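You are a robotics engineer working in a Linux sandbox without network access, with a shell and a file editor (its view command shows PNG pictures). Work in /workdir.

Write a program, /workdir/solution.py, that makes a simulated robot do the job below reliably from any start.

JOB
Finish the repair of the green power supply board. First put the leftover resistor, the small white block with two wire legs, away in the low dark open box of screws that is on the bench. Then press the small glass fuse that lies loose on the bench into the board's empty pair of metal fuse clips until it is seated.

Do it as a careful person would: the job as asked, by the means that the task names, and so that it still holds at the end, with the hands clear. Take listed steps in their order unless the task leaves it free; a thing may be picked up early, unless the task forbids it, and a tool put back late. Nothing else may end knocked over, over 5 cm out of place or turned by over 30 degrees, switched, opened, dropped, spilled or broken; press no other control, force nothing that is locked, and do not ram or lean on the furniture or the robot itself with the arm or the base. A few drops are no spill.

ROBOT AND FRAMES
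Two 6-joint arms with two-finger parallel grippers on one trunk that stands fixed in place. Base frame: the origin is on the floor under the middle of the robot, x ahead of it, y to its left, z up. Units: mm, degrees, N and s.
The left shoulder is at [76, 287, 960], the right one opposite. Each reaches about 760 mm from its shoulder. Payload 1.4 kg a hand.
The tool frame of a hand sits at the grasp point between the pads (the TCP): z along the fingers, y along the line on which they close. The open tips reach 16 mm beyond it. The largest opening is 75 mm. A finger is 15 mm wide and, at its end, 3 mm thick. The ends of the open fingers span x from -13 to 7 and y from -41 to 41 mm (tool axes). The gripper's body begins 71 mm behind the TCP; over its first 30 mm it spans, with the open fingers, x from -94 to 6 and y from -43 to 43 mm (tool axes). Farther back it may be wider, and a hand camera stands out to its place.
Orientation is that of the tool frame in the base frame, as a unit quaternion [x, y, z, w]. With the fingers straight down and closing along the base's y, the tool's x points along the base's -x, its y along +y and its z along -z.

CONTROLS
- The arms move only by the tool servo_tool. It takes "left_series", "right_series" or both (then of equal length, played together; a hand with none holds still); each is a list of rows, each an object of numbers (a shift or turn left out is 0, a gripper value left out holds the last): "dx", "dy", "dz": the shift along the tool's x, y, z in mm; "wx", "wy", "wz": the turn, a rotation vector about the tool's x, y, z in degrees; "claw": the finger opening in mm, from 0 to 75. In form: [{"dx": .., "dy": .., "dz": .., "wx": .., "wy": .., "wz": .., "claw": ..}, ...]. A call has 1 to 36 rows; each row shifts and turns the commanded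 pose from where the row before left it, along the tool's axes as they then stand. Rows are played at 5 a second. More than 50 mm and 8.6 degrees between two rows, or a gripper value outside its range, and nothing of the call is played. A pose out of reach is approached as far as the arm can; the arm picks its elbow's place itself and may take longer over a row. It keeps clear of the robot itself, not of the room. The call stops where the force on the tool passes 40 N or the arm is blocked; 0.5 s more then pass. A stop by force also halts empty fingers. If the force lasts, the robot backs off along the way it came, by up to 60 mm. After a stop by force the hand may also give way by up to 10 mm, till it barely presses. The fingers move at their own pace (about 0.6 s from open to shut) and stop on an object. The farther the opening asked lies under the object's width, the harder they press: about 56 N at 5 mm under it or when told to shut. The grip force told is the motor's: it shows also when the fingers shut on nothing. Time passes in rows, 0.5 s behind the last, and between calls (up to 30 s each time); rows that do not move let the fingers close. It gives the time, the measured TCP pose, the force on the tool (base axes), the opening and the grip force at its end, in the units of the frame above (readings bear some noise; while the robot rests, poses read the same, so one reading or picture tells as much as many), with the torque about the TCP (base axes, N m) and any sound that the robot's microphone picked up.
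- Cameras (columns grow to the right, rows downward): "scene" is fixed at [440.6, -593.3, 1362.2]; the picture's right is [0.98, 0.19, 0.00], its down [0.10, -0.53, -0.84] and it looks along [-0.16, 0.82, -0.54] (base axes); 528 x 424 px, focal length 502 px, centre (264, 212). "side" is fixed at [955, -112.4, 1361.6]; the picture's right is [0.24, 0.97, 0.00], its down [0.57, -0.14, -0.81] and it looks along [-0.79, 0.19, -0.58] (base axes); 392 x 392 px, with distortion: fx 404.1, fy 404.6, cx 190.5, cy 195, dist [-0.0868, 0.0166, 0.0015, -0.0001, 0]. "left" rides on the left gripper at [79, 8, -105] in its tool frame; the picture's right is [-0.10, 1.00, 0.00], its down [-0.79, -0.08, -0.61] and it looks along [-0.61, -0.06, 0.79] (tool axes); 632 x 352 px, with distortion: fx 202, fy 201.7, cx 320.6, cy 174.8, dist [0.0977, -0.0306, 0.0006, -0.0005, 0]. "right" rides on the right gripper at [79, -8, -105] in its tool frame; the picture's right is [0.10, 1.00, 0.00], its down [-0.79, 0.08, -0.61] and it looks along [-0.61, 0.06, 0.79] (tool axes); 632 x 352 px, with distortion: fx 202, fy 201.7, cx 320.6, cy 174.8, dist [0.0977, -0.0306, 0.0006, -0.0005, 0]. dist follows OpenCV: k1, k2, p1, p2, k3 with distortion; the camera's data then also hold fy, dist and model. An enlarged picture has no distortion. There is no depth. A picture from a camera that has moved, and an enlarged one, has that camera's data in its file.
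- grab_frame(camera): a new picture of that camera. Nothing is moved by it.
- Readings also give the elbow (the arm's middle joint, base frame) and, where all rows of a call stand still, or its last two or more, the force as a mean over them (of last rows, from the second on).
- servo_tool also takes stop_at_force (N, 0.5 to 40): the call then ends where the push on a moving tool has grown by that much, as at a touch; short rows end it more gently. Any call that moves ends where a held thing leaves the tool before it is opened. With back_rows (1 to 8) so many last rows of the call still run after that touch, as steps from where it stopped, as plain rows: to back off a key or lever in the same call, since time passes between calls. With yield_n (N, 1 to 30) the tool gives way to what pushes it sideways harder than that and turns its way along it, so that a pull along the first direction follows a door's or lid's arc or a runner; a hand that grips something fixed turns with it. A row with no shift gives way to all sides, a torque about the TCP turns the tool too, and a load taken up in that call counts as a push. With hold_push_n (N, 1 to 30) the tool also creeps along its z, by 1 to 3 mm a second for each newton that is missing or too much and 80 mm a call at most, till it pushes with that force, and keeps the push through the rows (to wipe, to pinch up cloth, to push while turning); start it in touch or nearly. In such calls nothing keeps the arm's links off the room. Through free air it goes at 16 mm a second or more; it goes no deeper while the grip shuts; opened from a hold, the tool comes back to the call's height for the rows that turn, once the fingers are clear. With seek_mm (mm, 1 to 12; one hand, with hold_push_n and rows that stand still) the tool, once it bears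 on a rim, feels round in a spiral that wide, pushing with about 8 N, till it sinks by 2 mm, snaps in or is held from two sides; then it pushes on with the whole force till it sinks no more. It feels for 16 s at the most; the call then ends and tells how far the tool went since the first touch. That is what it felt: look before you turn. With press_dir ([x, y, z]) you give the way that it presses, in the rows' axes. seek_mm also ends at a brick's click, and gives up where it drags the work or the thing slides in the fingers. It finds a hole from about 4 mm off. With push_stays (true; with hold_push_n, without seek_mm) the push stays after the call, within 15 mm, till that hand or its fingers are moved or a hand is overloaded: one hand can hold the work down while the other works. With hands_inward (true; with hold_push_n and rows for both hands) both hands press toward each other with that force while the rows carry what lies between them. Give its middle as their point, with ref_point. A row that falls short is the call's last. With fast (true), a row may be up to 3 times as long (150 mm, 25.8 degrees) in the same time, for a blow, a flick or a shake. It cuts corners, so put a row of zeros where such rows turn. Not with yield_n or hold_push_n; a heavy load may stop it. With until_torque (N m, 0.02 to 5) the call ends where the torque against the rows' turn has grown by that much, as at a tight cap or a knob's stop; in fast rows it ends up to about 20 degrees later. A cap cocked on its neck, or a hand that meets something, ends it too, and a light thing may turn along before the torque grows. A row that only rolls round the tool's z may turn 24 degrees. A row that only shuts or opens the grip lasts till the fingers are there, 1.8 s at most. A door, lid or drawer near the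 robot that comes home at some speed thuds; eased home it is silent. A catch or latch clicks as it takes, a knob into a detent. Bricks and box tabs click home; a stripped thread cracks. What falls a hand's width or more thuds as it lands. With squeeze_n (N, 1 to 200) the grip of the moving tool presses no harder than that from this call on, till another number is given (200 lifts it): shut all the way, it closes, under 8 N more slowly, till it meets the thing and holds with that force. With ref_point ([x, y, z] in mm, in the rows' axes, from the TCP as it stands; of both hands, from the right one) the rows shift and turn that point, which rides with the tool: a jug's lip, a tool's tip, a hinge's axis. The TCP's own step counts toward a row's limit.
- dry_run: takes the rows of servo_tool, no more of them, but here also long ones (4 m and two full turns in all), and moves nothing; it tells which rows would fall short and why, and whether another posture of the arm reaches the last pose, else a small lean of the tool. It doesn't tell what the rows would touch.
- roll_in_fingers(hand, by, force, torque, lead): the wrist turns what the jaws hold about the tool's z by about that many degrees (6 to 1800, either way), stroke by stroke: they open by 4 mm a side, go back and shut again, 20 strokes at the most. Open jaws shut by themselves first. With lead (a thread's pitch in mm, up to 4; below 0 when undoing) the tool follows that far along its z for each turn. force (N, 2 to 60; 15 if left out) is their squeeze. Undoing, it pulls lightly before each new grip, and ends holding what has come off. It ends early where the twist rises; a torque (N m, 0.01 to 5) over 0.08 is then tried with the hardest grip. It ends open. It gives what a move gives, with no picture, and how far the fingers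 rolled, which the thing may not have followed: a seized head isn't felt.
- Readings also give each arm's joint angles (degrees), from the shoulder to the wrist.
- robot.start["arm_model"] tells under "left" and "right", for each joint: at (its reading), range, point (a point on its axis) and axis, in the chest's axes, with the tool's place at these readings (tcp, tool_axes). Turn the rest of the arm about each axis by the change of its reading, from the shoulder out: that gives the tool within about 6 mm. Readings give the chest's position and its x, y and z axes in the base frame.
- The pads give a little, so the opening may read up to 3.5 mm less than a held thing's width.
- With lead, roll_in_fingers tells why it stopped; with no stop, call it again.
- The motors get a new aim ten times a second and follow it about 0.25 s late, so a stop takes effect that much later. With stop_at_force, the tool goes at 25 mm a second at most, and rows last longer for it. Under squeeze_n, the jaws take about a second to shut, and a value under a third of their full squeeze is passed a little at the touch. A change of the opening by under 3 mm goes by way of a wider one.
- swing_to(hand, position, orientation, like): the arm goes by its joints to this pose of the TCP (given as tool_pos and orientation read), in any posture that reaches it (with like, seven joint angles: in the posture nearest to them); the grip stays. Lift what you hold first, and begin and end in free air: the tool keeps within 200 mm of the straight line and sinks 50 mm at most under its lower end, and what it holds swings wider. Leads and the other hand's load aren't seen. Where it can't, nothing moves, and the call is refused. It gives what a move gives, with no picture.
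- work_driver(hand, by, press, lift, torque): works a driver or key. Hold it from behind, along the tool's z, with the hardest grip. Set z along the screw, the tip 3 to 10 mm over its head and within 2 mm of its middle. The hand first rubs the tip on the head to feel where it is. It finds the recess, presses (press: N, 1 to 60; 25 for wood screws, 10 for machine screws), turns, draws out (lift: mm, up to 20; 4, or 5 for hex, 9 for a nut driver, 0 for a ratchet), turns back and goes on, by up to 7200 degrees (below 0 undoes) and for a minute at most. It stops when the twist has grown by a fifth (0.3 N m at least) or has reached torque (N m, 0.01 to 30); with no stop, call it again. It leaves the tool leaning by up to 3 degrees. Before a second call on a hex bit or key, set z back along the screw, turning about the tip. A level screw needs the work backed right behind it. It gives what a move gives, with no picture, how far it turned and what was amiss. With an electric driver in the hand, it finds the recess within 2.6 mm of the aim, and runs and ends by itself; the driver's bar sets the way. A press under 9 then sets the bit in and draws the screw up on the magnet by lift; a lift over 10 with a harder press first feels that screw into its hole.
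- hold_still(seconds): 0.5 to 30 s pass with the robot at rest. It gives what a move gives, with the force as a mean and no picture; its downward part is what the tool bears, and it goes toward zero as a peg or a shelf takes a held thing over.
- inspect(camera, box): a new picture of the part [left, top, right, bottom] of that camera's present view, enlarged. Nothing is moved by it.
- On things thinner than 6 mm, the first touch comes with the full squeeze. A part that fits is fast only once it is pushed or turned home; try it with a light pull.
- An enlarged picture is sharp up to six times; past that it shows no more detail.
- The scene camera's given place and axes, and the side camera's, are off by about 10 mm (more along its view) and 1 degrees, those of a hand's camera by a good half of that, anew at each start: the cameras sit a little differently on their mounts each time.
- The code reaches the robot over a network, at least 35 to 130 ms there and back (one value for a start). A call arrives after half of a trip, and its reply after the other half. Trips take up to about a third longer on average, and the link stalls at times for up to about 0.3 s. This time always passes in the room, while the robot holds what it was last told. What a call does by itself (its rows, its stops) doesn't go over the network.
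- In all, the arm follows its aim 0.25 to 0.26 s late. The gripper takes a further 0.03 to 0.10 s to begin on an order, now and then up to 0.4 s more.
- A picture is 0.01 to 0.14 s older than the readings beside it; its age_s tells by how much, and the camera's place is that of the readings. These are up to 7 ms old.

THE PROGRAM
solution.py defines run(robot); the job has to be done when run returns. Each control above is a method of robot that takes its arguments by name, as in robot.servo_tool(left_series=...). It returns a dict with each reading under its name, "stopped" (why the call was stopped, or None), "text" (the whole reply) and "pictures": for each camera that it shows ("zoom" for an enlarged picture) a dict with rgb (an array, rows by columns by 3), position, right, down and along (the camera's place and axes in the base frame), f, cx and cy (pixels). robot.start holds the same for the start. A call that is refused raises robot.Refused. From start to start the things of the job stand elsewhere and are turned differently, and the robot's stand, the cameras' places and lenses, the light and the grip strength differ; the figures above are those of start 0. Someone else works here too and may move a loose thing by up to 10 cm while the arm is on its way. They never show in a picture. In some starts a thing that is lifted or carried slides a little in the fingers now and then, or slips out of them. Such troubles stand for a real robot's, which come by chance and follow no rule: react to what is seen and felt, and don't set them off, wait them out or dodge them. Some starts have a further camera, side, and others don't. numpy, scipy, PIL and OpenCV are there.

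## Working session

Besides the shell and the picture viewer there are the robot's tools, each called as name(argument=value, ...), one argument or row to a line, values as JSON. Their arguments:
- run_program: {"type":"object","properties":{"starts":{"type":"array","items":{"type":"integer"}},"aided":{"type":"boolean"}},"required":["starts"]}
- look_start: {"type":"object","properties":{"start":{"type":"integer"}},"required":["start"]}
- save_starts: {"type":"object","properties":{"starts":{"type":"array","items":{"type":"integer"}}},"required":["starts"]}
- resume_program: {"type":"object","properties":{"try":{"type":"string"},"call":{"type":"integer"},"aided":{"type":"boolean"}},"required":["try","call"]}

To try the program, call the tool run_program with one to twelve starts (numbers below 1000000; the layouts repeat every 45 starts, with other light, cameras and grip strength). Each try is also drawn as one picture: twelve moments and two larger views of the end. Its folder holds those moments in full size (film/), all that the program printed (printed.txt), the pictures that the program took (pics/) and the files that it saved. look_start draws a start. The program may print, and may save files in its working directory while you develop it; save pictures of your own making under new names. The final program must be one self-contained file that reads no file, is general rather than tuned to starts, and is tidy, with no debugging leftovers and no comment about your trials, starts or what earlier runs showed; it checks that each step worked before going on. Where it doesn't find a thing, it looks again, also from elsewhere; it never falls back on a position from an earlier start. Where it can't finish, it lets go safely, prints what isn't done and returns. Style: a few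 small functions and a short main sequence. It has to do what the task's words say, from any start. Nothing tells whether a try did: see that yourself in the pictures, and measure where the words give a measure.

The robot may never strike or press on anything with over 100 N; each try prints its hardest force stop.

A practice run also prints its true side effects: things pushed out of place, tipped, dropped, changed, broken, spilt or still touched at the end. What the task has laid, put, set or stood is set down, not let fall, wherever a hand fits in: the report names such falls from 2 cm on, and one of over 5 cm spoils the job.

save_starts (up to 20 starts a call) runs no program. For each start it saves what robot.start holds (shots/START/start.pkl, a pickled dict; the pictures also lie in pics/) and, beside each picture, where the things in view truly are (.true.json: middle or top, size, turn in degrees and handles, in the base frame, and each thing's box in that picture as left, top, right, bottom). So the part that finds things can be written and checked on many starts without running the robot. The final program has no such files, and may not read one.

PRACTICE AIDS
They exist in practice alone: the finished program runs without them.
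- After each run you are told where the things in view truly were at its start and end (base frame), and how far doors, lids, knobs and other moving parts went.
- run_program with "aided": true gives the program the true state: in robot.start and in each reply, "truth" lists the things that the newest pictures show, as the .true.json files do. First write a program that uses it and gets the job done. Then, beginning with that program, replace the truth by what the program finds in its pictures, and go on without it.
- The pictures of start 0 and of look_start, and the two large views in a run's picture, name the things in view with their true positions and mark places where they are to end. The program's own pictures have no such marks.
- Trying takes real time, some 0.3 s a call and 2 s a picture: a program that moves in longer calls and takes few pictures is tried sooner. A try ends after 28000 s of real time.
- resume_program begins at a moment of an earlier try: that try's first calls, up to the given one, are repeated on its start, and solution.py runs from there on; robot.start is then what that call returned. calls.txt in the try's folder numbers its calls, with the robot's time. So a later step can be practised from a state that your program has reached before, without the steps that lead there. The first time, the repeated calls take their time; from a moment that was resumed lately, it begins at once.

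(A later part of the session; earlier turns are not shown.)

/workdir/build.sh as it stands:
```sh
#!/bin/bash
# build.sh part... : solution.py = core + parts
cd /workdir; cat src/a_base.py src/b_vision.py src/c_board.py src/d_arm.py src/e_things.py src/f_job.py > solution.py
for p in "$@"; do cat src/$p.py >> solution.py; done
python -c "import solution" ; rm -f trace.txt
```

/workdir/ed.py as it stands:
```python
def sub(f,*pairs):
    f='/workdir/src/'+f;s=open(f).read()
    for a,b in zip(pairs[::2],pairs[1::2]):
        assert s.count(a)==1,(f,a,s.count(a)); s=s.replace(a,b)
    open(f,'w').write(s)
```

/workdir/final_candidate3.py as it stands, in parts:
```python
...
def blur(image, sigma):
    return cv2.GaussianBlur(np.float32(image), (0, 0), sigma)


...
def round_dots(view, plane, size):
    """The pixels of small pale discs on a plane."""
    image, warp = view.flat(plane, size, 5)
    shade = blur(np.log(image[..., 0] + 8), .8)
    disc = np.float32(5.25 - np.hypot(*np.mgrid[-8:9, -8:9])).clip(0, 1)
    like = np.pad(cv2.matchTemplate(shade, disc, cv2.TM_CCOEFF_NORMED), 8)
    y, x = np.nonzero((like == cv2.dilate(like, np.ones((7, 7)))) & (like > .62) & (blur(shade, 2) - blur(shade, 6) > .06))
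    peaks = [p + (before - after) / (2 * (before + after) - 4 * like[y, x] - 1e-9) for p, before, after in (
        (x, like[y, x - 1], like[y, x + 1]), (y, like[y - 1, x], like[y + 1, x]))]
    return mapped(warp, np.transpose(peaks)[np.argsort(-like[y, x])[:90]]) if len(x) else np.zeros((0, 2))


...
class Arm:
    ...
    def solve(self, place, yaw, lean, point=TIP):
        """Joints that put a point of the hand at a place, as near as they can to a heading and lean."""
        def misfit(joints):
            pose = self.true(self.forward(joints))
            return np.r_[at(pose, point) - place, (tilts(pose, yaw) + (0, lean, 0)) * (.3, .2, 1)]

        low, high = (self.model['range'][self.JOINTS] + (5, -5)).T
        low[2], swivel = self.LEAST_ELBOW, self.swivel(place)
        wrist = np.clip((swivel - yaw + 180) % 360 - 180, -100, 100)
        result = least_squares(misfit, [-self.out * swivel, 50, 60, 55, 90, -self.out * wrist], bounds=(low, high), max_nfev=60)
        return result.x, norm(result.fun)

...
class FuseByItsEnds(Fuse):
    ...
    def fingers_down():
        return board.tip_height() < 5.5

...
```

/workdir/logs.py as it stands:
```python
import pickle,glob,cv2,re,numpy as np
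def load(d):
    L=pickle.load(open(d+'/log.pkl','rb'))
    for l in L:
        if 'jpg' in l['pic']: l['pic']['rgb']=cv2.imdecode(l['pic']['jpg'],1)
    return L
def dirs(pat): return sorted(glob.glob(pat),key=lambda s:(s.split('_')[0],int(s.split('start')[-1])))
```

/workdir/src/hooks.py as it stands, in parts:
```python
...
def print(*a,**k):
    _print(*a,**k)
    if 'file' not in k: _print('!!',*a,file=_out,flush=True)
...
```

```bash
cd /workdir && cat solution.py | sed -n 450,871p
```

```text
        """Go to a posture joint by joint, never lower than its lower end."""
        joints, _ = self.solve(np.array(place, float), yaw, lean, point)
        lowest = min(self.forward(joints)[2, 3], self.told[2, 3])
        for count in range(1, 80):
            poses = [self.forward(step) for step in np.linspace(self.joints, joints, count + 1)[1:]]
            for pose in poses:
                pose[2, 3] = max(pose[2, 3], lowest)
            steps = [inv(before) @ after for before, after in zip([self.told] + poses, poses)]
            if all(norm(at(step)) < 35 and norm(angles(step[:3, :3])) < 8 for step in steps):
                break
        self.play(poses, claw)

    def stroke(self, way, depth):
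        """One quick move to a touch, a push beyond it and back; slanted inward, as the soft joints give way outward."""
        touch, push = frame(place=way) @ self.told, -depth * (UP + .55 * self.outward)
        self.play([frame(place=part * push) @ touch for part in (0, 1, 1, 1, .65, .3)])

    def grip(self, claw, **options):
        self.play([self.told] * 4, claw, **options)

    def close_on(self):
        for squeeze in (4, 20):
            self.grip(0, squeeze_n=squeeze)

    def in_hand(self, place):
        """The pose in the hand of something that lies level at this place, once it is between the shut fingers."""
        pitch = tilts(self.pose, self.yaw)[1]
        return frame(turn(y=-pitch) @ DOWN, at(inv(self.pose), place) * (1, 0, 1))

    def let_go(self, claw, rise):
        self.held = None
        self.grip(claw)
        self.lift(self.tip[2] + rise)

    def touch_down(self, seconds):
        """Creep down to a touch, then unload the soft joints, so that the fingers can move without dragging."""
        self.play([self.told] * int(5 * seconds), hold_push_n=3, press_dir=(-self.told[2, :3]).tolist())
        self.shift(7.5 * UP)

    def lift(self, height):
        """With a bent elbow, friction draws the hand inward as it starts upward, so it is sent outward first."""
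        if self.tip[2] < height - 4:
            self.shift(14 * UP + np.clip((self.joints[2] - 38) / 4, 0, 4.5) * self.outward)
        for _ in range(8):
            if self.tip[2] < height - 4:
                self.shift(UP * max(height - self.tip[2], 8))

    def rise(self):
        """Straight up out of whatever is round the fingers, then over everything, leaning if need be."""
        self.lift(BENCH + 75)
        if self.tip[2] < BENCH + 105:
            self.go(np.r_[self.tip[:2], BENCH + 120], self.yaw, -tilts(self.pose, self.yaw)[1])

    def lower(self, error, gap, until=lambda: False):
        """Step down to a gap over a target, or onto what is in the way, steering by error(); gives what is left of it.

        The joints' play allows no step back up."""
        heights = []
        while True:
            miss = error()
            heights.append(self.tip[2])
            if -miss[2] < gap or until() or len(heights) > 6 and heights[-6] - heights[-1] < 3:
                return miss
            self.shift(np.r_[.6 * miss[:2], -np.clip((-miss[2] - gap) / 4, 3, 12)])


# ---------------------------------------------------------------- the things

class Thing:
    """Something on the bench, with the pose at which the hand's camera saw it last (None once it is lost)."""
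    VIEWPOINTS = [(0, 0), (70, 70), (70, -70), (0, 140), (0, -140), (-70, 0)]
    GRIP_TURN, SLANT = 0, 0

    def __init__(self, arm):
        self.arm, self.pose, self.anchor, self.obstacles = arm, None, None, []
        self.viewpoints = list(np.add(self.AREA, self.VIEWPOINTS))

    def search(self):
        """Look from one place after another; the next search begins at the next one."""
        for _ in self.viewpoints:
            x, y = self.viewpoints[0]
            self.viewpoints = self.viewpoints[1:] + self.viewpoints[:1]
            self.arm.rise()
            self.arm.go((x, y, BENCH + 190), 0, 0)
            self.pose = self.find(self.arm.look((x + 30, y, BENCH), 2))
            if self.pose is not None:
                return
        raise Trouble(f'the {self.NAME} is not to be seen')

    def locate(self):
        if self.pose is None:
            self.search()
        return self.pose

    def keep(self, pose, sure):
        """A thing that wanders from under the hand is being pushed or mistaken, and is not followed."""
        self.pose = pose
        if not sure or self.anchor is not None and norm((at(pose) - self.anchor)[:2]) > 20:
            self.pose = None
            raise Trouble(f'the {self.NAME} is not where it was')

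    def approach(self, heights, lean, point=TIP, claw=None):
        """Come down over the thing, lined up with it and looking again at each height; gives the heading."""
        place, self.anchor = at(self.locate()), None
        yaw = self.arm.easiest(place, heading(self.pose) + self.GRIP_TURN, lean, self.obstacles)[0]
        self.arm.rise()
        for height in heights:
            hover = turn(z=yaw) @ (self.SLANT * (heights[-1] - height), 0, height)
            self.arm.go(at(self.pose) + hover, yaw, lean, point, claw)
            self.track(25 if height > 55 else 10)
            yaw = nearest(heading(self.pose) + self.GRIP_TURN, yaw)
        self.anchor = at(self.pose)
        return yaw


class Box(Thing):
    NAME, AREA, RIM = 'box', (430, 220), BENCH + 52
    VIEWPOINTS = [(0, 0), (90, 70), (90, -70), (-80, 0), (0, 140), (0, -140)]
    SLANT = .8    # from high above, a leaning hand's camera loses sight of the near rim

    def fit(self, view, guess, *spreads):
        """The box's pose, laid level, and a mark that falls with any colour inside the rim."""
        pose, mark = view.fit(BOX, guess, *spreads)
        return frame(turn(z=heading(pose)), (*at(pose)[:2], self.RIM)), mark - 1.5 * view.mottle(pose, (90, 48))[0]

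    def find(self, wide):
        fits = []
        for spot in spots(wide, self.RIM - 22, dark_patch, 2):
            view = self.arm.look(spot, 2.5)
            for yaw in range(0, 180, 30):
                fits.append(self.fit(view, frame(turn(z=yaw), spot + 22 * UP), 25, 20, (5, 5, 25)))
        return best_of(fits, .47)

    def track(self, reach=22):
        pose, mark = self.fit(self.arm.look(at(self.pose), 1.5), self.pose, max(reach, 22), 12, (6, 6, 8))
        self.keep(pose, mark > .35)


class Board(Thing):
    NAME, AREA = 'board', (380, -60)

    def find(self, wide):
        for spot in spots(wide, BOARD_HEIGHT, green_patch, 2):
            pose, count = fit_board(self.arm.look(spot, 3.5), frame(place=spot) @ inv(BOARD_MIDDLE), 180, 150)
            if count >= 12:
                return self.arm.level_by(pose)

    def track(self, reach=10):
        pose, count = fit_board(self.arm.look(at(self.pose, (0, 22, 0)), 2.2), self.pose, 10, reach + 15)
        self.keep(pose, count >= (7 if norm(at(pose) - at(self.pose)) < 4 else 9))

    def lean(self):
        """How far the hand has to lean to reach the clips."""
        return self.arm.easiest(at(self.locate()), heading(self.pose), LEAN)[1]

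    def way_to_clips(self, point, behind=0):
        """From a point of the hand to the middle of the clips, or so far behind it; measured anew."""
        self.track()
        way = -turn(z=heading(self.pose)) @ at(inv(self.pose) @ self.arm.pose, point)
        return way - turn(z=self.arm.yaw) @ (behind, 0, 0)

    def tip_height(self):
        return at(inv(self.pose), self.arm.tip)[2]


class Part(Thing):
    floor = BENCH

    def find(self, wide):
        fits, self.obstacles = [], spots(wide, BOARD_HEIGHT, green_patch, 1)
        for spot in spots(wide, BENCH + self.RADIUS, lone_speck, 6):
            fits.append(self.arm.look(spot, 6).fit(self.FAR, frame(place=spot), 9, 25, (0, 5, 90)))
            if fits[-1][1] > .42:
                break
        return best_of(fits, .33)

    def track(self, reach=5):
        """Close to the fingers and in their shadow, a weak match leaves the pose as it is."""
        view = self.arm.look(at(self.pose), 4 if reach > 10 or self.RADIUS > 4 else 6)
        pose, mark = view.fit(self.FAR if reach > 10 else self.NEAR, self.pose, reach, 15, (0, 6, max(reach / 2, 4)))
        pose = view.at_height(self.floor + self.RADIUS, pose)
        hidden = view.mottle(pose, (30, 14))[1] > self.MOTTLE
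        if hidden or mark > .28 or self.arm.tip[2] > self.floor + 25:
            self.keep(pose, mark > .2 and not hidden)


class Resistor(Part):
    NAME, AREA, FAR, NEAR = 'resistor', (330, 140), RESISTOR, RESISTOR
    RADIUS, WIDTH, OPENING, PLAY, MOTTLE = 4.5, 10, 21, 2, .3


class Fuse(Part):
    NAME, AREA, FAR, NEAR = 'fuse', (370, -170), FUSE, GLASS
    RADIUS, WIDTH, OPENING, PLAY, MOTTLE = 2.6, 5.2, 14, .9, .18


class FuseByItsEnds(Fuse):
    GRIP_TURN, WIDTH, OPENING, PLAY = 90, 20, 36, 2.5


def best_of(fits, least):
    pose, mark = max(fits, key=lambda found: found[1], default=(None, 0))
    return pose if mark > least else None


# ---------------------------------------------------------------- the job

def calibrate(arm):
    """Find where the camera sits on the hand, from the fingertips seen against bare bench."""
    for y in (430, 330, 500):
        arm.go((410, arm.out * y, BENCH + 105), 0, 0, claw=55)
        model, tips = Shape(finger_shape(arm.opening)), arm.pose @ frame(place=TIP)
        for zoom, across, depth in ((4, 18, 24), (5, 6, 12)):
            view = arm.look(at(tips), zoom)
            tips, _ = view.fit(model, tips, across, depth, (0, 0, 2))
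        tips, mark = view.fit(model, tips, 1, 2, (0, 0, 1))
        if mark > .72:
            arm.mount = frame(place=TIP) @ inv(tips) @ view.camera
            arm.bare_spot = np.array([440, arm.out * y, BENCH])
            return
    raise Trouble('the fingertips are not to be seen')


def pick_up(arm, part, lean, behind):
    """Set the fingers' corners on the bench, so far behind the part's middle, and close them."""
    def error(reach=5):
        part.track(reach)
        return at(part.pose) - turn(z=yaw) @ (behind, drag, part.RADIUS) - arm.tip

    def set_down(gap):
        arm.lower(error, gap)
        arm.touch_down(2)
        part.floor = arm.tip[2] - .45    # the unloaded fingers hover
        return error(8) @ turn(z=yaw)

    yaw, drag = part.approach((110, 55), lean, claw=part.OPENING + 10), 0
    if abs(set_down(8)[1]) < 2:    # a first touch tells where the bench is and how closing fingers drag the hand aside
        before = arm.tip
        arm.grip(part.OPENING)
        drag = np.clip((arm.tip - before) @ turn(z=yaw)[:, 1], -1.2, 1.2)
    for slack in (1, 1, 1.2, 1.4, 1.7, 2):
        arm.lift(part.floor + 24)
        arm.grip(part.OPENING)
        along, across, _ = set_down(3)
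        if abs(along) < slack * part.RADIUS / 2 and abs(across) < slack * part.PLAY:
            break
    else:
        part.pose = None
        raise Trouble(f'the fingers do not get round the {part.NAME}')
    held, part.pose = arm.in_hand(at(part.pose)), None
    arm.close_on()
    if abs(arm.opening - part.WIDTH + 1.1) > 1:
        arm.grip(part.OPENING)
        raise Trouble(f'the fingers did not get the {part.NAME}')
    arm.held = held
    arm.lift(part.floor + 25)


def put_down(arm, yaw=25, pitch=0):
    """Lay what the hand holds on the bare bench, level or pitched; gives its pose there."""
    arm.rise()
    for height in (120, 30):
        arm.go(arm.bare_spot + height * UP, yaw, pitch - tilts(inv(arm.held), 0)[1])
    arm.touch_down(4.4)
    pose = frame(turn(z=arm.yaw), at(arm.pose @ arm.held))
    arm.let_go(arm.opening + 10, 28)
    return pose


def put_away_resistor(arm, box, resistor):
    """Aim short of the box's middle, as the hand drifts outward while it creeps down."""
    def error():
        box.track()
        return at(box.pose) - at(arm.pose @ arm.held) - turn(z=yaw) @ (6, 0, 0) - 4 * arm.outward

    box.locate()
    if arm.held is None:
        pick_up(arm, resistor, 15, 4)
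    yaw = box.approach((85, 60, 35), 15, at(arm.held))
    arm.lower(error, 6)
    arm.touch_down(4.4)
    if arm.tip[2] > box.RIM - 15:
        raise Trouble('the resistor does not go down into the box')
    arm.let_go(18, box.RIM + 30 - arm.tip[2])


def room_behind(lean):
    """How far behind the clips' middle the fingers' corners fit between the clips."""
    return 58 / lean


def measure_held(arm):
    """The camera cannot tell whether the fuse sits higher or farther ahead; closing fingers mostly change its height."""
    guess = arm.pose @ arm.held
    view = arm.look(at(guess), 6)
    seen, mark = view.fit(GLASS, guess, 4, 0, (0, 6, 2))
    if mark > .45:
        back, _, above = at(inv(guess), view.eye)
        raised = guess @ frame(place=UP * np.clip(-.65 * view.onto(guess, seen)[0, 3] * above / back, -2, 2))
        arm.held = inv(arm.pose) @ raised @ frame(place=at(view.onto(raised, seen)))


def lay_in_clips(arm, board, fuse):
    """Bring the fuse in level, and let it go only once it is down between the clips' walls."""
    def error():
        return board.way_to_clips(at(arm.held), .5)    # a little short, as pressing moves it ahead

    def fingers_down():
        return board.tip_height() < 5.5

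    lean = board.lean()
    if arm.held is None:
        pick_up(arm, fuse, np.clip(27, lean - 6, lean), room_behind(lean))
    yaw = board.approach((85, 60), LEAN, at(arm.held))
    for _ in range(4):
        arm.lower(error, 28)
        measure_held(arm)
        along, across, height = -arm.lower(error, 7.5, fingers_down) @ turn(z=yaw)
        if (height < 7.5 or fingers_down()) and abs(along) < 1.7 and abs(across) < np.clip(10.5 - 1.1 * height, .7, 1.7):
            return arm.let_go(15, 28)
        arm.lift(arm.tip[2] + 32)
    fuse.pose = put_down(arm)
    raise Trouble('the fuse does not go down between the clips')


def press_home(arm, board):
    """Press on the glass with the corners of the shut fingers; tells whether the clips snapped.

    It takes a quick stroke: under a slow push the wrist gives way and the fingers roll the fuse."""
    behind, strokes = room_behind(board.lean()), [20, 28]
    if norm(arm.tip - at(board.pose)) > 60:
        board.approach((85, 50), LEAN)
    arm.grip(0)
    for _ in range(8):
        miss = arm.lower(lambda: board.way_to_clips(TIP, behind), 13, lambda: arm.snapped)
        if norm(miss[:2]) < 1.6 and not arm.snapped:
            arm.stroke(miss * (.6, .6, 1) + 7 * UP, strokes.pop(0))
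        arm.lift(arm.tip[2] + 30)
        if arm.snapped or not strokes:
            return arm.snapped
    raise Trouble('the fingers do not get onto the fuse')


def take_from_clips(arm, board):
    """The fingers lean more for this, so that they reach under the fuse's middle and still miss the clips."""
    yaw = board.approach((85, 50), 33, claw=11)
    for _ in range(5):
        along, across, height = -arm.lower(lambda: board.way_to_clips(TIP, 2), 4.6) @ turn(z=yaw)
        if abs(along) < 1.5 and abs(across) < 1.5 and height < 4.6:
            arm.close_on()
            if 2.5 < arm.opening < 5.3:
                arm.held = arm.in_hand(arm.tip + turn(z=yaw) @ (2, 0, 1.5))
                return arm.lift(arm.tip[2] + 28)
            arm.grip(11)
        arm.lift(arm.tip[2] + 28)
    raise Trouble('the fuse does not come out of the clips')


def roll_fuse(arm, fuse):
    """Take the fuse by its ends and lay it down again an eighth of a turn on."""
    ends = FuseByItsEnds(arm)
    ends.pose, fuse.pose = fuse.pose, None
    persist(pick_up, arm, ends, 2, 5)
    fuse.pose = put_down(arm, arm.yaw, 40) @ frame(turn(z=90))


def seat_fuse(arm, board, fuse):
    """A fuse that the clips do not take is laid in anew, and from the second time on rolled a little first."""
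    for failures in range(18):
        persist(lay_in_clips, arm, board, fuse)
        if persist(press_home, arm, board):
            return
        print('The clips did not snap; taking the fuse out again.')
        with suppress(Trouble):    # a fuse that has got away is looked for on the bench
            persist(take_from_clips, arm, board)
            fuse.pose = put_down(arm)
            if failures:
                roll_fuse(arm, fuse)
    raise Trouble('the fuse does not snap into the clips')


def park(arm):
    if arm.held is not None:
        put_down(arm)
    arm.rise()
    arm.go((250, 400 * arm.out, 1000), 0, 0)


def persist(step, arm, *things):
    """Try a step till it has worked, going up and clear after each failure."""
    for _ in range(4):
        try:
            return step(arm, *things)
        except Trouble as trouble:
            print(f'Trying again, as {trouble}.')
        with suppress(Trouble):
            arm.rise()
    return step(arm, *things)


def run(robot):
    left, right = Arm(robot, 'left'), Arm(robot, 'right')
    to_do = ['put the resistor in the box', 'seat the fuse']
    try:
        for arm in (left, right):
            if arm.pose[2, 3] < 950:
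                arm.shift((-60, 0, 70))
        park(right)
        persist(calibrate, left)
        persist(put_away_resistor, left, Box(left), Resistor(left))
        to_do.pop(0)
        park(left)
        persist(calibrate, right)
        seat_fuse(right, Board(right), Fuse(right))
        to_do.pop(0)
        park(right)
    except Exception as trouble:
        print(f'Giving up, as {trouble}.')
        for arm in (left, right):
            with suppress(Exception):
                persist(park, arm)
    print('Not done: ' + ', '.join(to_do) if to_do else 'Done.')
```

```bash
cd /workdir && python - <<'E'
import ed
ed.sub('c_board.py',"""    y, x = np.nonzero((like == cv2.dilate(like, np.ones((7, 7)))) & (like > .62) & (blur(shade, 2) - blur(shade, 6) > .06))
""","""    pale = blur(shade, 2) - blur(shade, 6) > .06
    y, x = np.nonzero((like == cv2.dilate(like, np.ones((7, 7)))) & (like > .62) & pale)
""")
ed.sub('d_arm.py',"""        result = least_squares(misfit, [-self.out * swivel, 50, 60, 55, 90, -self.out * wrist], bounds=(low, high), max_nfev=60)
""","""        guess = [-self.out * swivel, 50, 60, 55, 90, -self.out * wrist]
        result = least_squares(misfit, guess, bounds=(low, high), max_nfev=60)
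""")
ed.sub('f_job.py',"""    \"\"\"The camera cannot tell whether the fuse sits higher or farther ahead; closing fingers mostly change its height.\"\"\"
""","""    \"\"\"The camera cannot tell a fuse that sits higher from one farther ahead; closing fingers mostly change height.\"\"\"
""",
"""        if (height < 7.5 or fingers_down()) and abs(along) < 1.7 and abs(across) < np.clip(10.5 - 1.1 * height, .7, 1.7):
""","""        lined_up = abs(along) < 1.7 and abs(across) < np.clip(10.5 - 1.1 * height, .7, 1.7)
        if lined_up and (height < 7.5 or fingers_down()):
""")
E
./build.sh && awk 'length>120' solution.py; diff solution.py final_candidate3.py; cp solution.py final_candidate3.py; python -m pyflakes solution.py 2>&1 | head; python -c "print([(n,n%45) for n in (271,275,279,283,288,293,298,302,306,311,314,315)])"
```

```text
263,264c263
<     pale = blur(shade, 2) - blur(shade, 6) > .06
<     y, x = np.nonzero((like == cv2.dilate(like, np.ones((7, 7)))) & (like > .62) & pale)
---
>     y, x = np.nonzero((like == cv2.dilate(like, np.ones((7, 7)))) & (like > .62) & (blur(shade, 2) - blur(shade, 6) > .06))
415,416c414
<         guess = [-self.out * swivel, 50, 60, 55, 90, -self.out * wrist]
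<         result = least_squares(misfit, guess, bounds=(low, high), max_nfev=60)
---
>         result = least_squares(misfit, [-self.out * swivel, 50, 60, 55, 90, -self.out * wrist], bounds=(low, high), max_nfev=60)
744c742
<     """The camera cannot tell a fuse that sits higher from one farther ahead; closing fingers mostly change height."""
---
>     """The camera cannot tell whether the fuse sits higher or farther ahead; closing fingers mostly change its height."""
770,771c768
<         lined_up = abs(along) < 1.7 and abs(across) < np.clip(10.5 - 1.1 * height, .7, 1.7)
<         if lined_up and (height < 7.5 or fingers_down()):
---
>         if (height < 7.5 or fingers_down()) and abs(along) < 1.7 and abs(across) < np.clip(10.5 - 1.1 * height, .7, 1.7):
python3.13: No module named pyflakes
[(271, 1), (275, 5), (279, 9), (283, 13), (288, 18), (293, 23), (298, 28), (302, 32), (306, 36), (311, 41), (314, 44), (315, 0)]
```

run_program(
  starts=[271,275,279,283,288,293,298,302,306,311,314,315],
)

```text
start 271: the program ran to its end; ended at 1586 s after 2300 calls; force stops 0; side effects: none; picture: runs/065_start271/film.png
truly, at the start (base frame, mm): power resistor middle [424.0, 61.0, 784.0], turned 142.0 degrees; box of wood screws middle [579.0, 188.0, 806.0], turned -82.0 degrees; power supply board middle [587.0, -22.0, 813.0], turned 55.0 degrees; glass fuse middle [490.0, -180.0, 783.0], turned -90.0 degrees; fan rotor middle [582.0, -18.0, 797.0], turned to -0.0 degrees (shut 0.0, open 360.0)
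truly, at the end (base frame, mm): power resistor middle [579.0, 185.0, 787.0], turned 100.0 degrees; box of wood screws middle [578.0, 188.0, 806.0], turned -81.0 degrees; power supply board middle [582.0, -23.0, 813.0], turned 53.0 degrees
truly, parts that move: fan rotor turns from 0 (shut) to 360 (open) degrees: -0 at the start, -0 to 0.4 on the way, 0.2 at the end; left bench drawer slides from 0 (shut) to 300 (open) mm: 0 at the start, 0 to 0 on the way, 0 at the end; air heat knob turns from 0 (shut) to 270 (open) degrees: 0 at the start, 0 to 0 on the way, 0 at the end; air flow knob turns from 0 (shut) to 270 (open) degrees: 135 at the start, 135 to 135 on the way, 135 at the end; iron heat knob turns from 0 (shut) to 270 (open) degrees: 0 at the start, 0 to 0 on the way, 0 at the end; air switch turns from -12 (shut) to 12 (open) degrees: -12 at the start, -12 to -12 on the way, -12 at the end; iron switch turns from -12 (shut) to 12 (open) degrees: -12 at the start, -12 to -12 on the way, -12 at the end; right bench drawer slides from 0 (shut) to 300 (open) mm: 0 at the start, 0 to 0 on the way, 0 at the end
The clips did not snap; taking the fuse out again.
The clips did not snap; taking the fuse out again.
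The clips did not snap; taking the fuse out again.
The clips did not snap; taking the fuse out again.
The clips did not snap; taking the fuse out again.
The clips did not snap; taking the fuse out again.
The clips did not snap; taking the fuse out again.
Done.

start 275: the program ran to its end; ended at 191 s after 240 calls; force stops 0; side effects: none; picture: runs/065_start275/film.png
truly, at the start (base frame, mm): power resistor middle [366.0, 280.0, 784.0], turned 81.0 degrees; box of wood screws middle [506.0, 357.0, 806.0], turned -170.0 degrees; power supply board middle [454.0, 4.0, 813.0], turned -18.0 degrees; glass fuse middle [440.0, -130.0, 783.0], turned -90.0 degrees; right bench drawer middle [531.0, -325.0, 666.0], slid to 0.0 (shut 0.0, open 300.0); board wire middle [522.0, -79.0, 792.0]; board wire middle [529.0, -72.0, 792.0]; fan rotor middle [456.0, 10.0, 797.0], turned to -0.0 degrees (shut 0.0, open 360.0); charging plug middle [719.0, -348.0, 784.0], turned -165.0 degrees; mobile phone middle [740.0, -425.0, 784.0], turned -165.0 degrees; iron cord middle [752.0, -161.0, 788.0]; air gun hose middle [727.0, -56.0, 811.0]; left bench drawer middle [531.0, 385.0, 666.0], slid to 0.0 (shut 0.0, open 300.0)
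truly, at the end (base frame, mm): power resistor middle [506.0, 357.0, 787.0], turned -171.0 degrees; box of wood screws middle [506.0, 357.0, 806.0], turned -170.0 degrees; power supply board middle [454.0, 4.0, 813.0], turned -18.0 degrees; left bench drawer middle [531.0, 385.0, 666.0], slid to 0.0 (shut 0.0, open 300.0); right bench drawer middle [531.0, -325.0, 666.0], slid to 0.0 (shut 0.0, open 300.0)
truly, parts that move: right bench drawer slides from 0 (shut) to 300 (open) mm: 0 at the start, 0 to 0 on the way, 0 at the end; fan rotor turns from 0 (shut) to 360 (open) degrees: -0 at the start, -0 to -0 on the way, -0 at the end; left bench drawer slides from 0 (shut) to 300 (open) mm: 0 at the start, 0 to 0 on the way, 0 at the end; air heat knob turns from 0 (shut) to 270 (open) degrees: 0 at the start, 0 to 0 on the way, 0 at the end; range dial turns from 0 (shut) to 324 (open) degrees: 252 at the start, 252 to 252 on the way, 252 at the end; iron heat knob turns from 0 (shut) to 270 (open) degrees: 0 at the start, 0 to 0 on the way, 0 at the end; air flow knob turns from 0 (shut) to 270 (open) degrees: 135 at the start, 135 to 135 on the way, 135 at the end; iron switch turns from -12 (shut) to 12 (open) degrees: -12 at the start, -12 to -12 on the way, -12 at the end
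Done.

start 279: the program ran to its end; ended at 221 s after 279 calls; force stops 0; side effects: none; picture: runs/065_start279/film.png
truly, at the start (base frame, mm): power resistor middle [517.0, 134.0, 784.0], turned -108.0 degrees; box of wood screws middle [557.0, 250.0, 806.0], turned 56.0 degrees; power supply board middle [459.0, -1.0, 813.0], turned -94.0 degrees; board wire middle [396.0, -88.0, 789.0]; board wire middle [403.0, -93.0, 791.0]; fan rotor middle [465.0, -2.0, 797.0], turned to -0.0 degrees (shut 0.0, open 360.0); glass fuse middle [490.0, -180.0, 783.0], turned -90.0 degrees
truly, at the end (base frame, mm): power resistor middle [554.0, 246.0, 787.0], turned 56.0 degrees; box of wood screws middle [557.0, 250.0, 806.0], turned 56.0 degrees; power supply board middle [459.0, -1.0, 813.0], turned -94.0 degrees; board wire middle [403.0, -93.0, 791.0]; board wire middle [396.0, -88.0, 789.0]
truly, parts that move: fan rotor turns from 0 (shut) to 360 (open) degrees: -0 at the start, -0 to -0 on the way, 0 at the end; left bench drawer slides from 0 (shut) to 300 (open) mm: 0 at the start, 0 to 0 on the way, 0 at the end; air heat knob turns from 0 (shut) to 270 (open) degrees: 0 at the start, 0 to 0 on the way, 0 at the end; air flow knob turns from 0 (shut) to 270 (open) degrees: 135 at the start, 135 to 135 on the way, 135 at the end; right bench drawer slides from 0 (shut) to 300 (open) mm: 0 at the start, 0 to 0 on the way, 0 at the end
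Done.

start 283: the program ran to its end; ended at 172 s after 250 calls; force stops 0; side effects: none; picture: runs/065_start283/film.png
truly, at the start (base frame, mm): power resistor middle [458.0, 185.0, 784.0], turned 104.0 degrees; box of wood screws middle [565.0, 244.0, 806.0], turned -91.0 degrees; power supply board middle [457.0, -66.0, 813.0], turned -91.0 degrees; board wire middle [399.0, -156.0, 790.0]; board wire middle [407.0, -160.0, 792.0]; fan rotor middle [463.0, -66.0, 797.0], turned to 0.0 degrees (shut 0.0, open 360.0)
truly, at the end (base frame, mm): power resistor middle [566.0, 246.0, 787.0], turned 89.0 degrees; box of wood screws middle [565.0, 244.0, 806.0], turned -91.0 degrees; power supply board middle [457.0, -66.0, 813.0], turned -91.0 degrees; board wire middle [407.0, -160.0, 792.0]; board wire middle [399.0, -156.0, 790.0]; glass fuse middle [413.0, -80.0, 819.0], turned -91.0 degrees
truly, parts that move: fan rotor turns from 0 (shut) to 360 (open) degrees: 0 at the start, 0 to 0 on the way, 0 at the end; left bench drawer slides from 0 (shut) to 300 (open) mm: 0 at the start, 0 to 0 on the way, 0 at the end; air heat knob turns from 0 (shut) to 270 (open) degrees: 0 at the start, 0 to 0 on the way, 0 at the end; air switch turns from -12 (shut) to 12 (open) degrees: -12 at the start, -12 to -12 on the way, -12 at the end; air flow knob turns from 0 (shut) to 270 (open) degrees: 135 at the start, 135 to 135 on the way, 135 at the end; iron switch turns from -12 (shut) to 12 (open) degrees: -12 at the start, -12 to -12 on the way, -12 at the end; right bench drawer slides from 0 (shut) to 300 (open) mm: 0 at the start, 0 to 0 on the way, 0 at the end; iron heat knob turns from 0 (shut) to 270 (open) degrees: 0 at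 the start, 0 to 0 on the way, 0 at the end
Done.

start 288: the program ran to its end; ended at 191 s after 273 calls; force stops 0; side effects: none; picture: runs/065_start288/film.png
truly, at the start (base frame, mm): power resistor middle [391.0, 58.0, 784.0], turned -162.0 degrees; box of wood screws middle [464.0, 292.0, 806.0], turned -163.0 degrees; power supply board middle [454.0, -71.0, 813.0], turned 170.0 degrees; board wire middle [370.0, -6.0, 792.0]; fan rotor middle [453.0, -77.0, 797.0], turned to -0.0 degrees (shut 0.0, open 360.0); board wire middle [376.0, 2.0, 792.0]
truly, at the end (base frame, mm): power resistor middle [459.0, 292.0, 787.0], turned -163.0 degrees; box of wood screws middle [464.0, 292.0, 806.0], turned -163.0 degrees; power supply board middle [454.0, -71.0, 813.0], turned 170.0 degrees; fan rotor middle [453.0, -77.0, 797.0], turned to 0.0 degrees (shut 0.0, open 360.0); right bench drawer middle [531.0, -375.0, 666.0], slid to 0.0 (shut 0.0, open 300.0)
truly, parts that move: fan rotor turns from 0 (shut) to 360 (open) degrees: -0 at the start, -0 to -0 on the way, 0 at the end; right bench drawer slides from 0 (shut) to 300 (open) mm: 0 at the start, 0 to 0 on the way, 0 at the end; left bench drawer slides from 0 (shut) to 300 (open) mm: 0 at the start, 0 to 0 on the way, 0 at the end; air heat knob turns from 0 (shut) to 270 (open) degrees: 0 at the start, 0 to 0 on the way, 0 at the end; air flow knob turns from 0 (shut) to 270 (open) degrees: 135 at the start, 135 to 135 on the way, 135 at the end; iron heat knob turns from 0 (shut) to 270 (open) degrees: 0 at the start, 0 to 0 on the way, 0 at the end
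Done.

start 293: the program ran to its end; ended at 184 s after 271 calls; force stops 0; side effects: none; picture: runs/065_start293/film.png
truly, at the start (base frame, mm): power resistor middle [361.0, 164.0, 784.0], turned -49.0 degrees; box of wood screws middle [510.0, 147.0, 806.0], turned -7.0 degrees; power supply board middle [516.0, 0.0, 813.0], turned 80.0 degrees; glass fuse middle [440.0, -180.0, 783.0], turned -90.0 degrees; fan rotor middle [510.0, 1.0, 797.0], turned to 0.0 degrees (shut 0.0, open 360.0); board wire middle [580.0, 85.0, 792.0]; board wire middle [588.0, 79.0, 792.0]
truly, at the end (base frame, mm): power resistor middle [510.0, 146.0, 787.0], turned -6.0 degrees; box of wood screws middle [510.0, 147.0, 806.0], turned -7.0 degrees; power supply board middle [516.0, 0.0, 813.0], turned 80.0 degrees; right bench drawer middle [531.0, -375.0, 666.0], slid to 0.0 (shut 0.0, open 300.0)
truly, parts that move: fan rotor turns from 0 (shut) to 360 (open) degrees: 0 at the start, 0 to 0 on the way, 0 at the end; right bench drawer slides from 0 (shut) to 300 (open) mm: 0 at the start, 0 to 0 on the way, 0 at the end; left bench drawer slides from 0 (shut) to 300 (open) mm: 0 at the start, 0 to 0 on the way, 0 at the end; air heat knob turns from 0 (shut) to 270 (open) degrees: 0 at the start, 0 to 0 on the way, 0 at the end; air flow knob turns from 0 (shut) to 270 (open) degrees: 135 at the start, 135 to 135 on the way, 135 at the end; alcohol spray bottle trigger turns from 0 (shut) to 20 (open) degrees: -0 at the start, -0 to -0 on the way, -0 at the end
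Done.

start 298: the program ran to its end; ended at 179 s after 239 calls; force stops 0; side effects: none; picture: runs/065_start298/film.png
truly, at the start (base frame, mm): power resistor middle [441.0, 76.0, 784.0], turned -73.0 degrees; box of wood screws middle [471.0, 197.0, 806.0], turned -95.0 degrees; power supply board middle [584.0, -54.0, 813.0], turned -9.0 degrees; fan rotor middle [585.0, -48.0, 797.0], turned to -0.0 degrees (shut 0.0, open 360.0)
truly, at the end (base frame, mm): power resistor middle [469.0, 202.0, 787.0], turned -96.0 degrees; box of wood screws middle [471.0, 197.0, 806.0], turned -95.0 degrees; power supply board middle [584.0, -54.0, 813.0], turned -9.0 degrees
truly, parts that move: fan rotor turns from 0 (shut) to 360 (open) degrees: -0 at the start, -0 to -0 on the way, -0 at the end; left bench drawer slides from 0 (shut) to 300 (open) mm: 0 at the start, 0 to 0 on the way, 0 at the end; air heat knob turns from 0 (shut) to 270 (open) degrees: 0 at the start, 0 to 0 on the way, 0 at the end; right bench drawer slides from 0 (shut) to 300 (open) mm: 0 at the start, 0 to 0 on the way, 0 at the end; air flow knob turns from 0 (shut) to 270 (open) degrees: 135 at the start, 135 to 135 on the way, 135 at the end; iron heat knob turns from 0 (shut) to 270 (open) degrees: 0 at the start, 0 to 0 on the way, 0 at the end; alcohol spray bottle trigger turns from 0 (shut) to 20 (open) degrees: -0 at the start, -0 to -0 on the way, -0 at the end; air switch turns from -12 (shut) to 12 (open) degrees: -12 at the start, -12 to -12 on the way, -12 at the end
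Done.

start 302: the program ran to its end; ended at 171 s after 236 calls; force stops 0; side effects: none; picture: runs/065_start302/film.png
truly, at the start (base frame, mm): power resistor middle [301.0, 199.0, 784.0], turned 49.0 degrees; box of wood screws middle [527.0, 153.0, 806.0], turned 29.0 degrees; power supply board middle [467.0, -22.0, 813.0], turned -108.0 degrees; board wire middle [384.0, -89.0, 792.0]; board wire middle [391.0, -96.0, 792.0]; glass fuse middle [390.0, -230.0, 783.0], turned -90.0 degrees; fan rotor middle [473.0, -23.0, 797.0], turned to -0.0 degrees (shut 0.0, open 360.0); left bench drawer middle [481.0, 285.0, 666.0], slid to 0.0 (shut 0.0, open 300.0); air gun hose middle [677.0, -156.0, 811.0]
truly, at the end (base frame, mm): power resistor middle [525.0, 147.0, 787.0], turned 29.0 degrees; box of wood screws middle [527.0, 153.0, 806.0], turned 29.0 degrees; power supply board middle [467.0, -22.0, 813.0], turned -108.0 degrees; board wire middle [391.0, -96.0, 792.0]; board wire middle [384.0, -89.0, 792.0]; right bench drawer middle [481.0, -425.0, 666.0], slid to 0.0 (shut 0.0, open 300.0); left bench drawer middle [481.0, 285.0, 666.0], slid to 0.0 (shut 0.0, open 300.0)
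truly, parts that move: fan rotor turns from 0 (shut) to 360 (open) degrees: -0 at the start, -0 to -0 on the way, -0 at the end; left bench drawer slides from 0 (shut) to 300 (open) mm: 0 at the start, 0 to 0 on the way, 0 at the end; right bench drawer slides from 0 (shut) to 300 (open) mm: 0 at the start, 0 to 0 on the way, 0 at the end; range dial turns from 0 (shut) to 324 (open) degrees: 252 at the start, 252 to 252 on the way, 252 at the end; air heat knob turns from 0 (shut) to 270 (open) degrees: 0 at the start, 0 to 0 on the way, 0 at the end; air flow knob turns from 0 (shut) to 270 (open) degrees: 135 at the start, 135 to 135 on the way, 135 at the end; iron heat knob turns from 0 (shut) to 270 (open) degrees: 0 at the start, 0 to 0 on the way, 0 at the end; air switch turns from -12 (shut) to 12 (open) degrees: -12 at the start, -12 to -12 on the way, -12 at the end
Done.

start 306: the program ran to its end; ended at 175 s after 253 calls; force stops 0; side effects: none; picture: runs/065_start306/film.png
truly, at the start (base frame, mm): power resistor middle [451.0, 69.0, 784.0], turned 161.0 degrees; box of wood screws middle [483.0, 224.0, 806.0], turned -171.0 degrees; power supply board middle [508.0, -53.0, 813.0], turned -84.0 degrees; board wire middle [460.0, -149.0, 792.0]; board wire middle [469.0, -152.0, 792.0]; glass fuse middle [490.0, -230.0, 783.0], turned -90.0 degrees; fan rotor middle [514.0, -52.0, 797.0], turned to -0.0 degrees (shut 0.0, open 360.0)
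truly, at the end (base frame, mm): power resistor middle [481.0, 224.0, 787.0], turned -171.0 degrees; box of wood screws middle [483.0, 224.0, 806.0], turned -171.0 degrees; power supply board middle [508.0, -53.0, 813.0], turned -84.0 degrees; board wire middle [460.0, -149.0, 792.0]; board wire middle [469.0, -152.0, 792.0]; glass fuse middle [466.0, -71.0, 819.0], turned -84.0 degrees
truly, parts that move: fan rotor turns from 0 (shut) to 360 (open) degrees: -0 at the start, -0 to -0 on the way, 0 at the end; left bench drawer slides from 0 (shut) to 300 (open) mm: 0 at the start, 0 to 0 on the way, 0 at the end; air heat knob turns from 0 (shut) to 270 (open) degrees: 0 at the start, 0 to 0 on the way, 0 at the end; right bench drawer slides from 0 (shut) to 300 (open) mm: 0 at the start, 0 to 0 on the way, 0 at the end
Done.

start 311: the program ran to its end; ended at 178 s after 245 calls; force stops 0; side effects: none; picture: runs/065_start311/film.png
truly, at the start (base frame, mm): power resistor middle [455.0, 107.0, 784.0], turned 72.0 degrees; box of wood screws middle [605.0, 192.0, 806.0], turned -159.0 degrees; power supply board middle [536.0, -91.0, 813.0], turned 118.0 degrees; glass fuse middle [490.0, -230.0, 783.0], turned -90.0 degrees; fan rotor middle [531.0, -94.0, 797.0], turned to -0.0 degrees (shut 0.0, open 360.0); board wire middle [536.0, 15.0, 792.0]; board wire middle [545.0, 15.0, 792.0]
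truly, at the end (base frame, mm): power resistor middle [608.0, 192.0, 787.0], turned -156.0 degrees; box of wood screws middle [605.0, 192.0, 806.0], turned -159.0 degrees; power supply board middle [536.0, -91.0, 813.0], turned 118.0 degrees
truly, parts that move: fan rotor turns from 0 (shut) to 360 (open) degrees: -0 at the start, -0 to -0 on the way, -0 at the end; left bench drawer slides from 0 (shut) to 300 (open) mm: 0 at the start, 0 to 0 on the way, 0 at the end; air heat knob turns from 0 (shut) to 270 (open) degrees: 0 at the start, 0 to 0 on the way, 0 at the end; air switch turns from -12 (shut) to 12 (open) degrees: -12 at the start, -12 to -12 on the way, -12 at the end; air flow knob turns from 0 (shut) to 270 (open) degrees: 135 at the start, 135 to 135 on the way, 135 at the end; right bench drawer slides from 0 (shut) to 300 (open) mm: 0 at the start, 0 to 0 on the way, 0 at the end; iron heat knob turns from 0 (shut) to 270 (open) degrees: 0 at the start, 0 to 0 on the way, 0 at the end; iron switch turns from -12 (shut) to 12 (open) degrees: -12 at the start, -12 to -12 on the way, -12 at the end
Done.

start 314: the program ran to its end; ended at 179 s after 254 calls; force stops 0; side effects: none; picture: runs/065_start314/film.png
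truly, at the start (base frame, mm): power resistor middle [436.0, 206.0, 784.0], turned 150.0 degrees; box of wood screws middle [423.0, 99.0, 806.0], turned 111.0 degrees; power supply board middle [471.0, -113.0, 813.0], turned -73.0 degrees; board wire middle [442.0, -217.0, 792.0]; board wire middle [451.0, -218.0, 792.0]; fan rotor middle [477.0, -112.0, 797.0], turned to -0.0 degrees (shut 0.0, open 360.0)
truly, at the end (base frame, mm): power resistor middle [422.0, 99.0, 787.0], turned 111.0 degrees; box of wood screws middle [423.0, 99.0, 806.0], turned 111.0 degrees; power supply board middle [471.0, -114.0, 813.0], turned -73.0 degrees; board wire middle [442.0, -217.0, 792.0]; board wire middle [451.0, -219.0, 792.0]; glass fuse middle [433.0, -140.0, 819.0], turned -73.0 degrees; fan rotor middle [477.0, -112.0, 797.0], turned to 0.0 degrees (shut 0.0, open 360.0)
truly, parts that move: fan rotor turns from 0 (shut) to 360 (open) degrees: -0 at the start, -0 to -0 on the way, 0 at the end; left bench drawer slides from 0 (shut) to 300 (open) mm: 0 at the start, 0 to 0 on the way, 0 at the end; right bench drawer slides from 0 (shut) to 300 (open) mm: 0 at the start, 0 to 0 on the way, 0 at the end; air flow knob turns from 0 (shut) to 270 (open) degrees: 135 at the start, 135 to 135 on the way, 135 at the end; iron heat knob turns from 0 (shut) to 270 (open) degrees: 0 at the start, 0 to 0 on the way, 0 at the end; air heat knob turns from 0 (shut) to 270 (open) degrees: 0 at the start, 0 to 0 on the way, 0 at the end
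Done.

start 315: the program ran to its end; ended at 173 s after 235 calls; force stops 0; side effects: none; picture: runs/065_start315/film.png
truly, at the start (base frame, mm): power resistor middle [359.0, 149.0, 784.0], turned 105.0 degrees; box of wood screws middle [457.0, 226.0, 806.0], turned -160.0 degrees; power supply board middle [459.0, -29.0, 813.0], turned 40.0 degrees; glass fuse middle [440.0, -180.0, 783.0], turned -90.0 degrees; fan rotor middle [455.0, -25.0, 797.0], turned to -0.0 degrees (shut 0.0, open 360.0); board wire middle [563.0, -7.0, 792.0]; board wire middle [565.0, -16.0, 792.0]
truly, at the end (base frame, mm): power resistor middle [453.0, 226.0, 787.0], turned -161.0 degrees; box of wood screws middle [457.0, 226.0, 806.0], turned -160.0 degrees; power supply board middle [459.0, -29.0, 813.0], turned 40.0 degrees; right bench drawer middle [531.0, -375.0, 666.0], slid to 0.0 (shut 0.0, open 300.0)
truly, parts that move: fan rotor turns from 0 (shut) to 360 (open) degrees: -0 at the start, -0 to -0 on the way, -0 at the end; right bench drawer slides from 0 (shut) to 300 (open) mm: 0 at the start, 0 to 0 on the way, 0 at the end; left bench drawer slides from 0 (shut) to 300 (open) mm: 0 at the start, 0 to 0 on the way, 0 at the end; air heat knob turns from 0 (shut) to 270 (open) degrees: 0 at the start, 0 to 0 on the way, 0 at the end; air switch turns from -12 (shut) to 12 (open) degrees: -12 at the start, -12 to -12 on the way, -12 at the end; alcohol spray bottle trigger turns from 0 (shut) to 20 (open) degrees: -0 at the start, -0 to -0 on the way, -0 at the end; iron switch turns from -12 (shut) to 12 (open) degrees: -12 at the start, -12 to -12 on the way, -12 at the end; air flow knob turns from 0 (shut) to 270 (open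) degrees: 135 at the start, 135 to 135 on the way, 135 at the end
Done.
```

```bash
cd /workdir; cat lastpic.py; python lastpic.py 'runs/065_*'; ls runs/065_start271; grep -c . runs/065_start271/calls.txt; for d in runs/065_*; do echo $d $(grep -c -i "snap" $d/calls.txt) $(grep -c -i "pop" $d/calls.txt); done; head -5 runs/065_start271/calls.txt | cut -c1-250
```

```text
import sys,glob,cv2,numpy as np
from logs import dirs
ims=[]
for d in dirs(sys.argv[1]):
    f=sorted(glob.glob(d+'/pics/*_zoom.png'),key=lambda s:int(s.split('/')[-1].split('_')[0]))[-1]
    im=cv2.imread(f)[::-1,::-1]
    g=cv2.cvtColor(im,cv2.COLOR_BGR2GRAY)
    import json;j=json.load(open(f[:-3]+'json'))
    # fingertips lie at a fixed direction from the camera: crop round it
    x=int(im.shape[1]-(j['cx']+j['f']*0.06));ims.append((d,im,j))
out=[]
for d,im,j in ims:
    im=cv2.resize(im,None,fx=.5,fy=.5,interpolation=cv2.INTER_AREA) if len(sys.argv)>2 else im
    im=im.copy();cv2.putText(im,d.split('start')[1],(5,22),0,.7,(0,255,255),2);out.append(im)
while len(out)%3: out.append(out[0]*0)
cv2.imwrite('v/a.png',np.vstack([np.hstack(out[k:k+3]) for k in range(0,len(out),3)]))
calls.txt
film
film.png
pics
printed.txt
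solution.py
2300
runs/065_start271 0 0
runs/065_start275 0 0
runs/065_start279 0 0
runs/065_start283 0 0
runs/065_start288 0 0
runs/065_start293 0 0
runs/065_start298 0 0
runs/065_start302 0 0
runs/065_start306 0 0
runs/065_start311 0 0
runs/065_start314 0 0
runs/065_start315 0 0
1 2.6 s servo_tool
2 4.6 s servo_tool
3 4.6 s inspect
4 4.7 s inspect
5 6.8 s servo_tool
```

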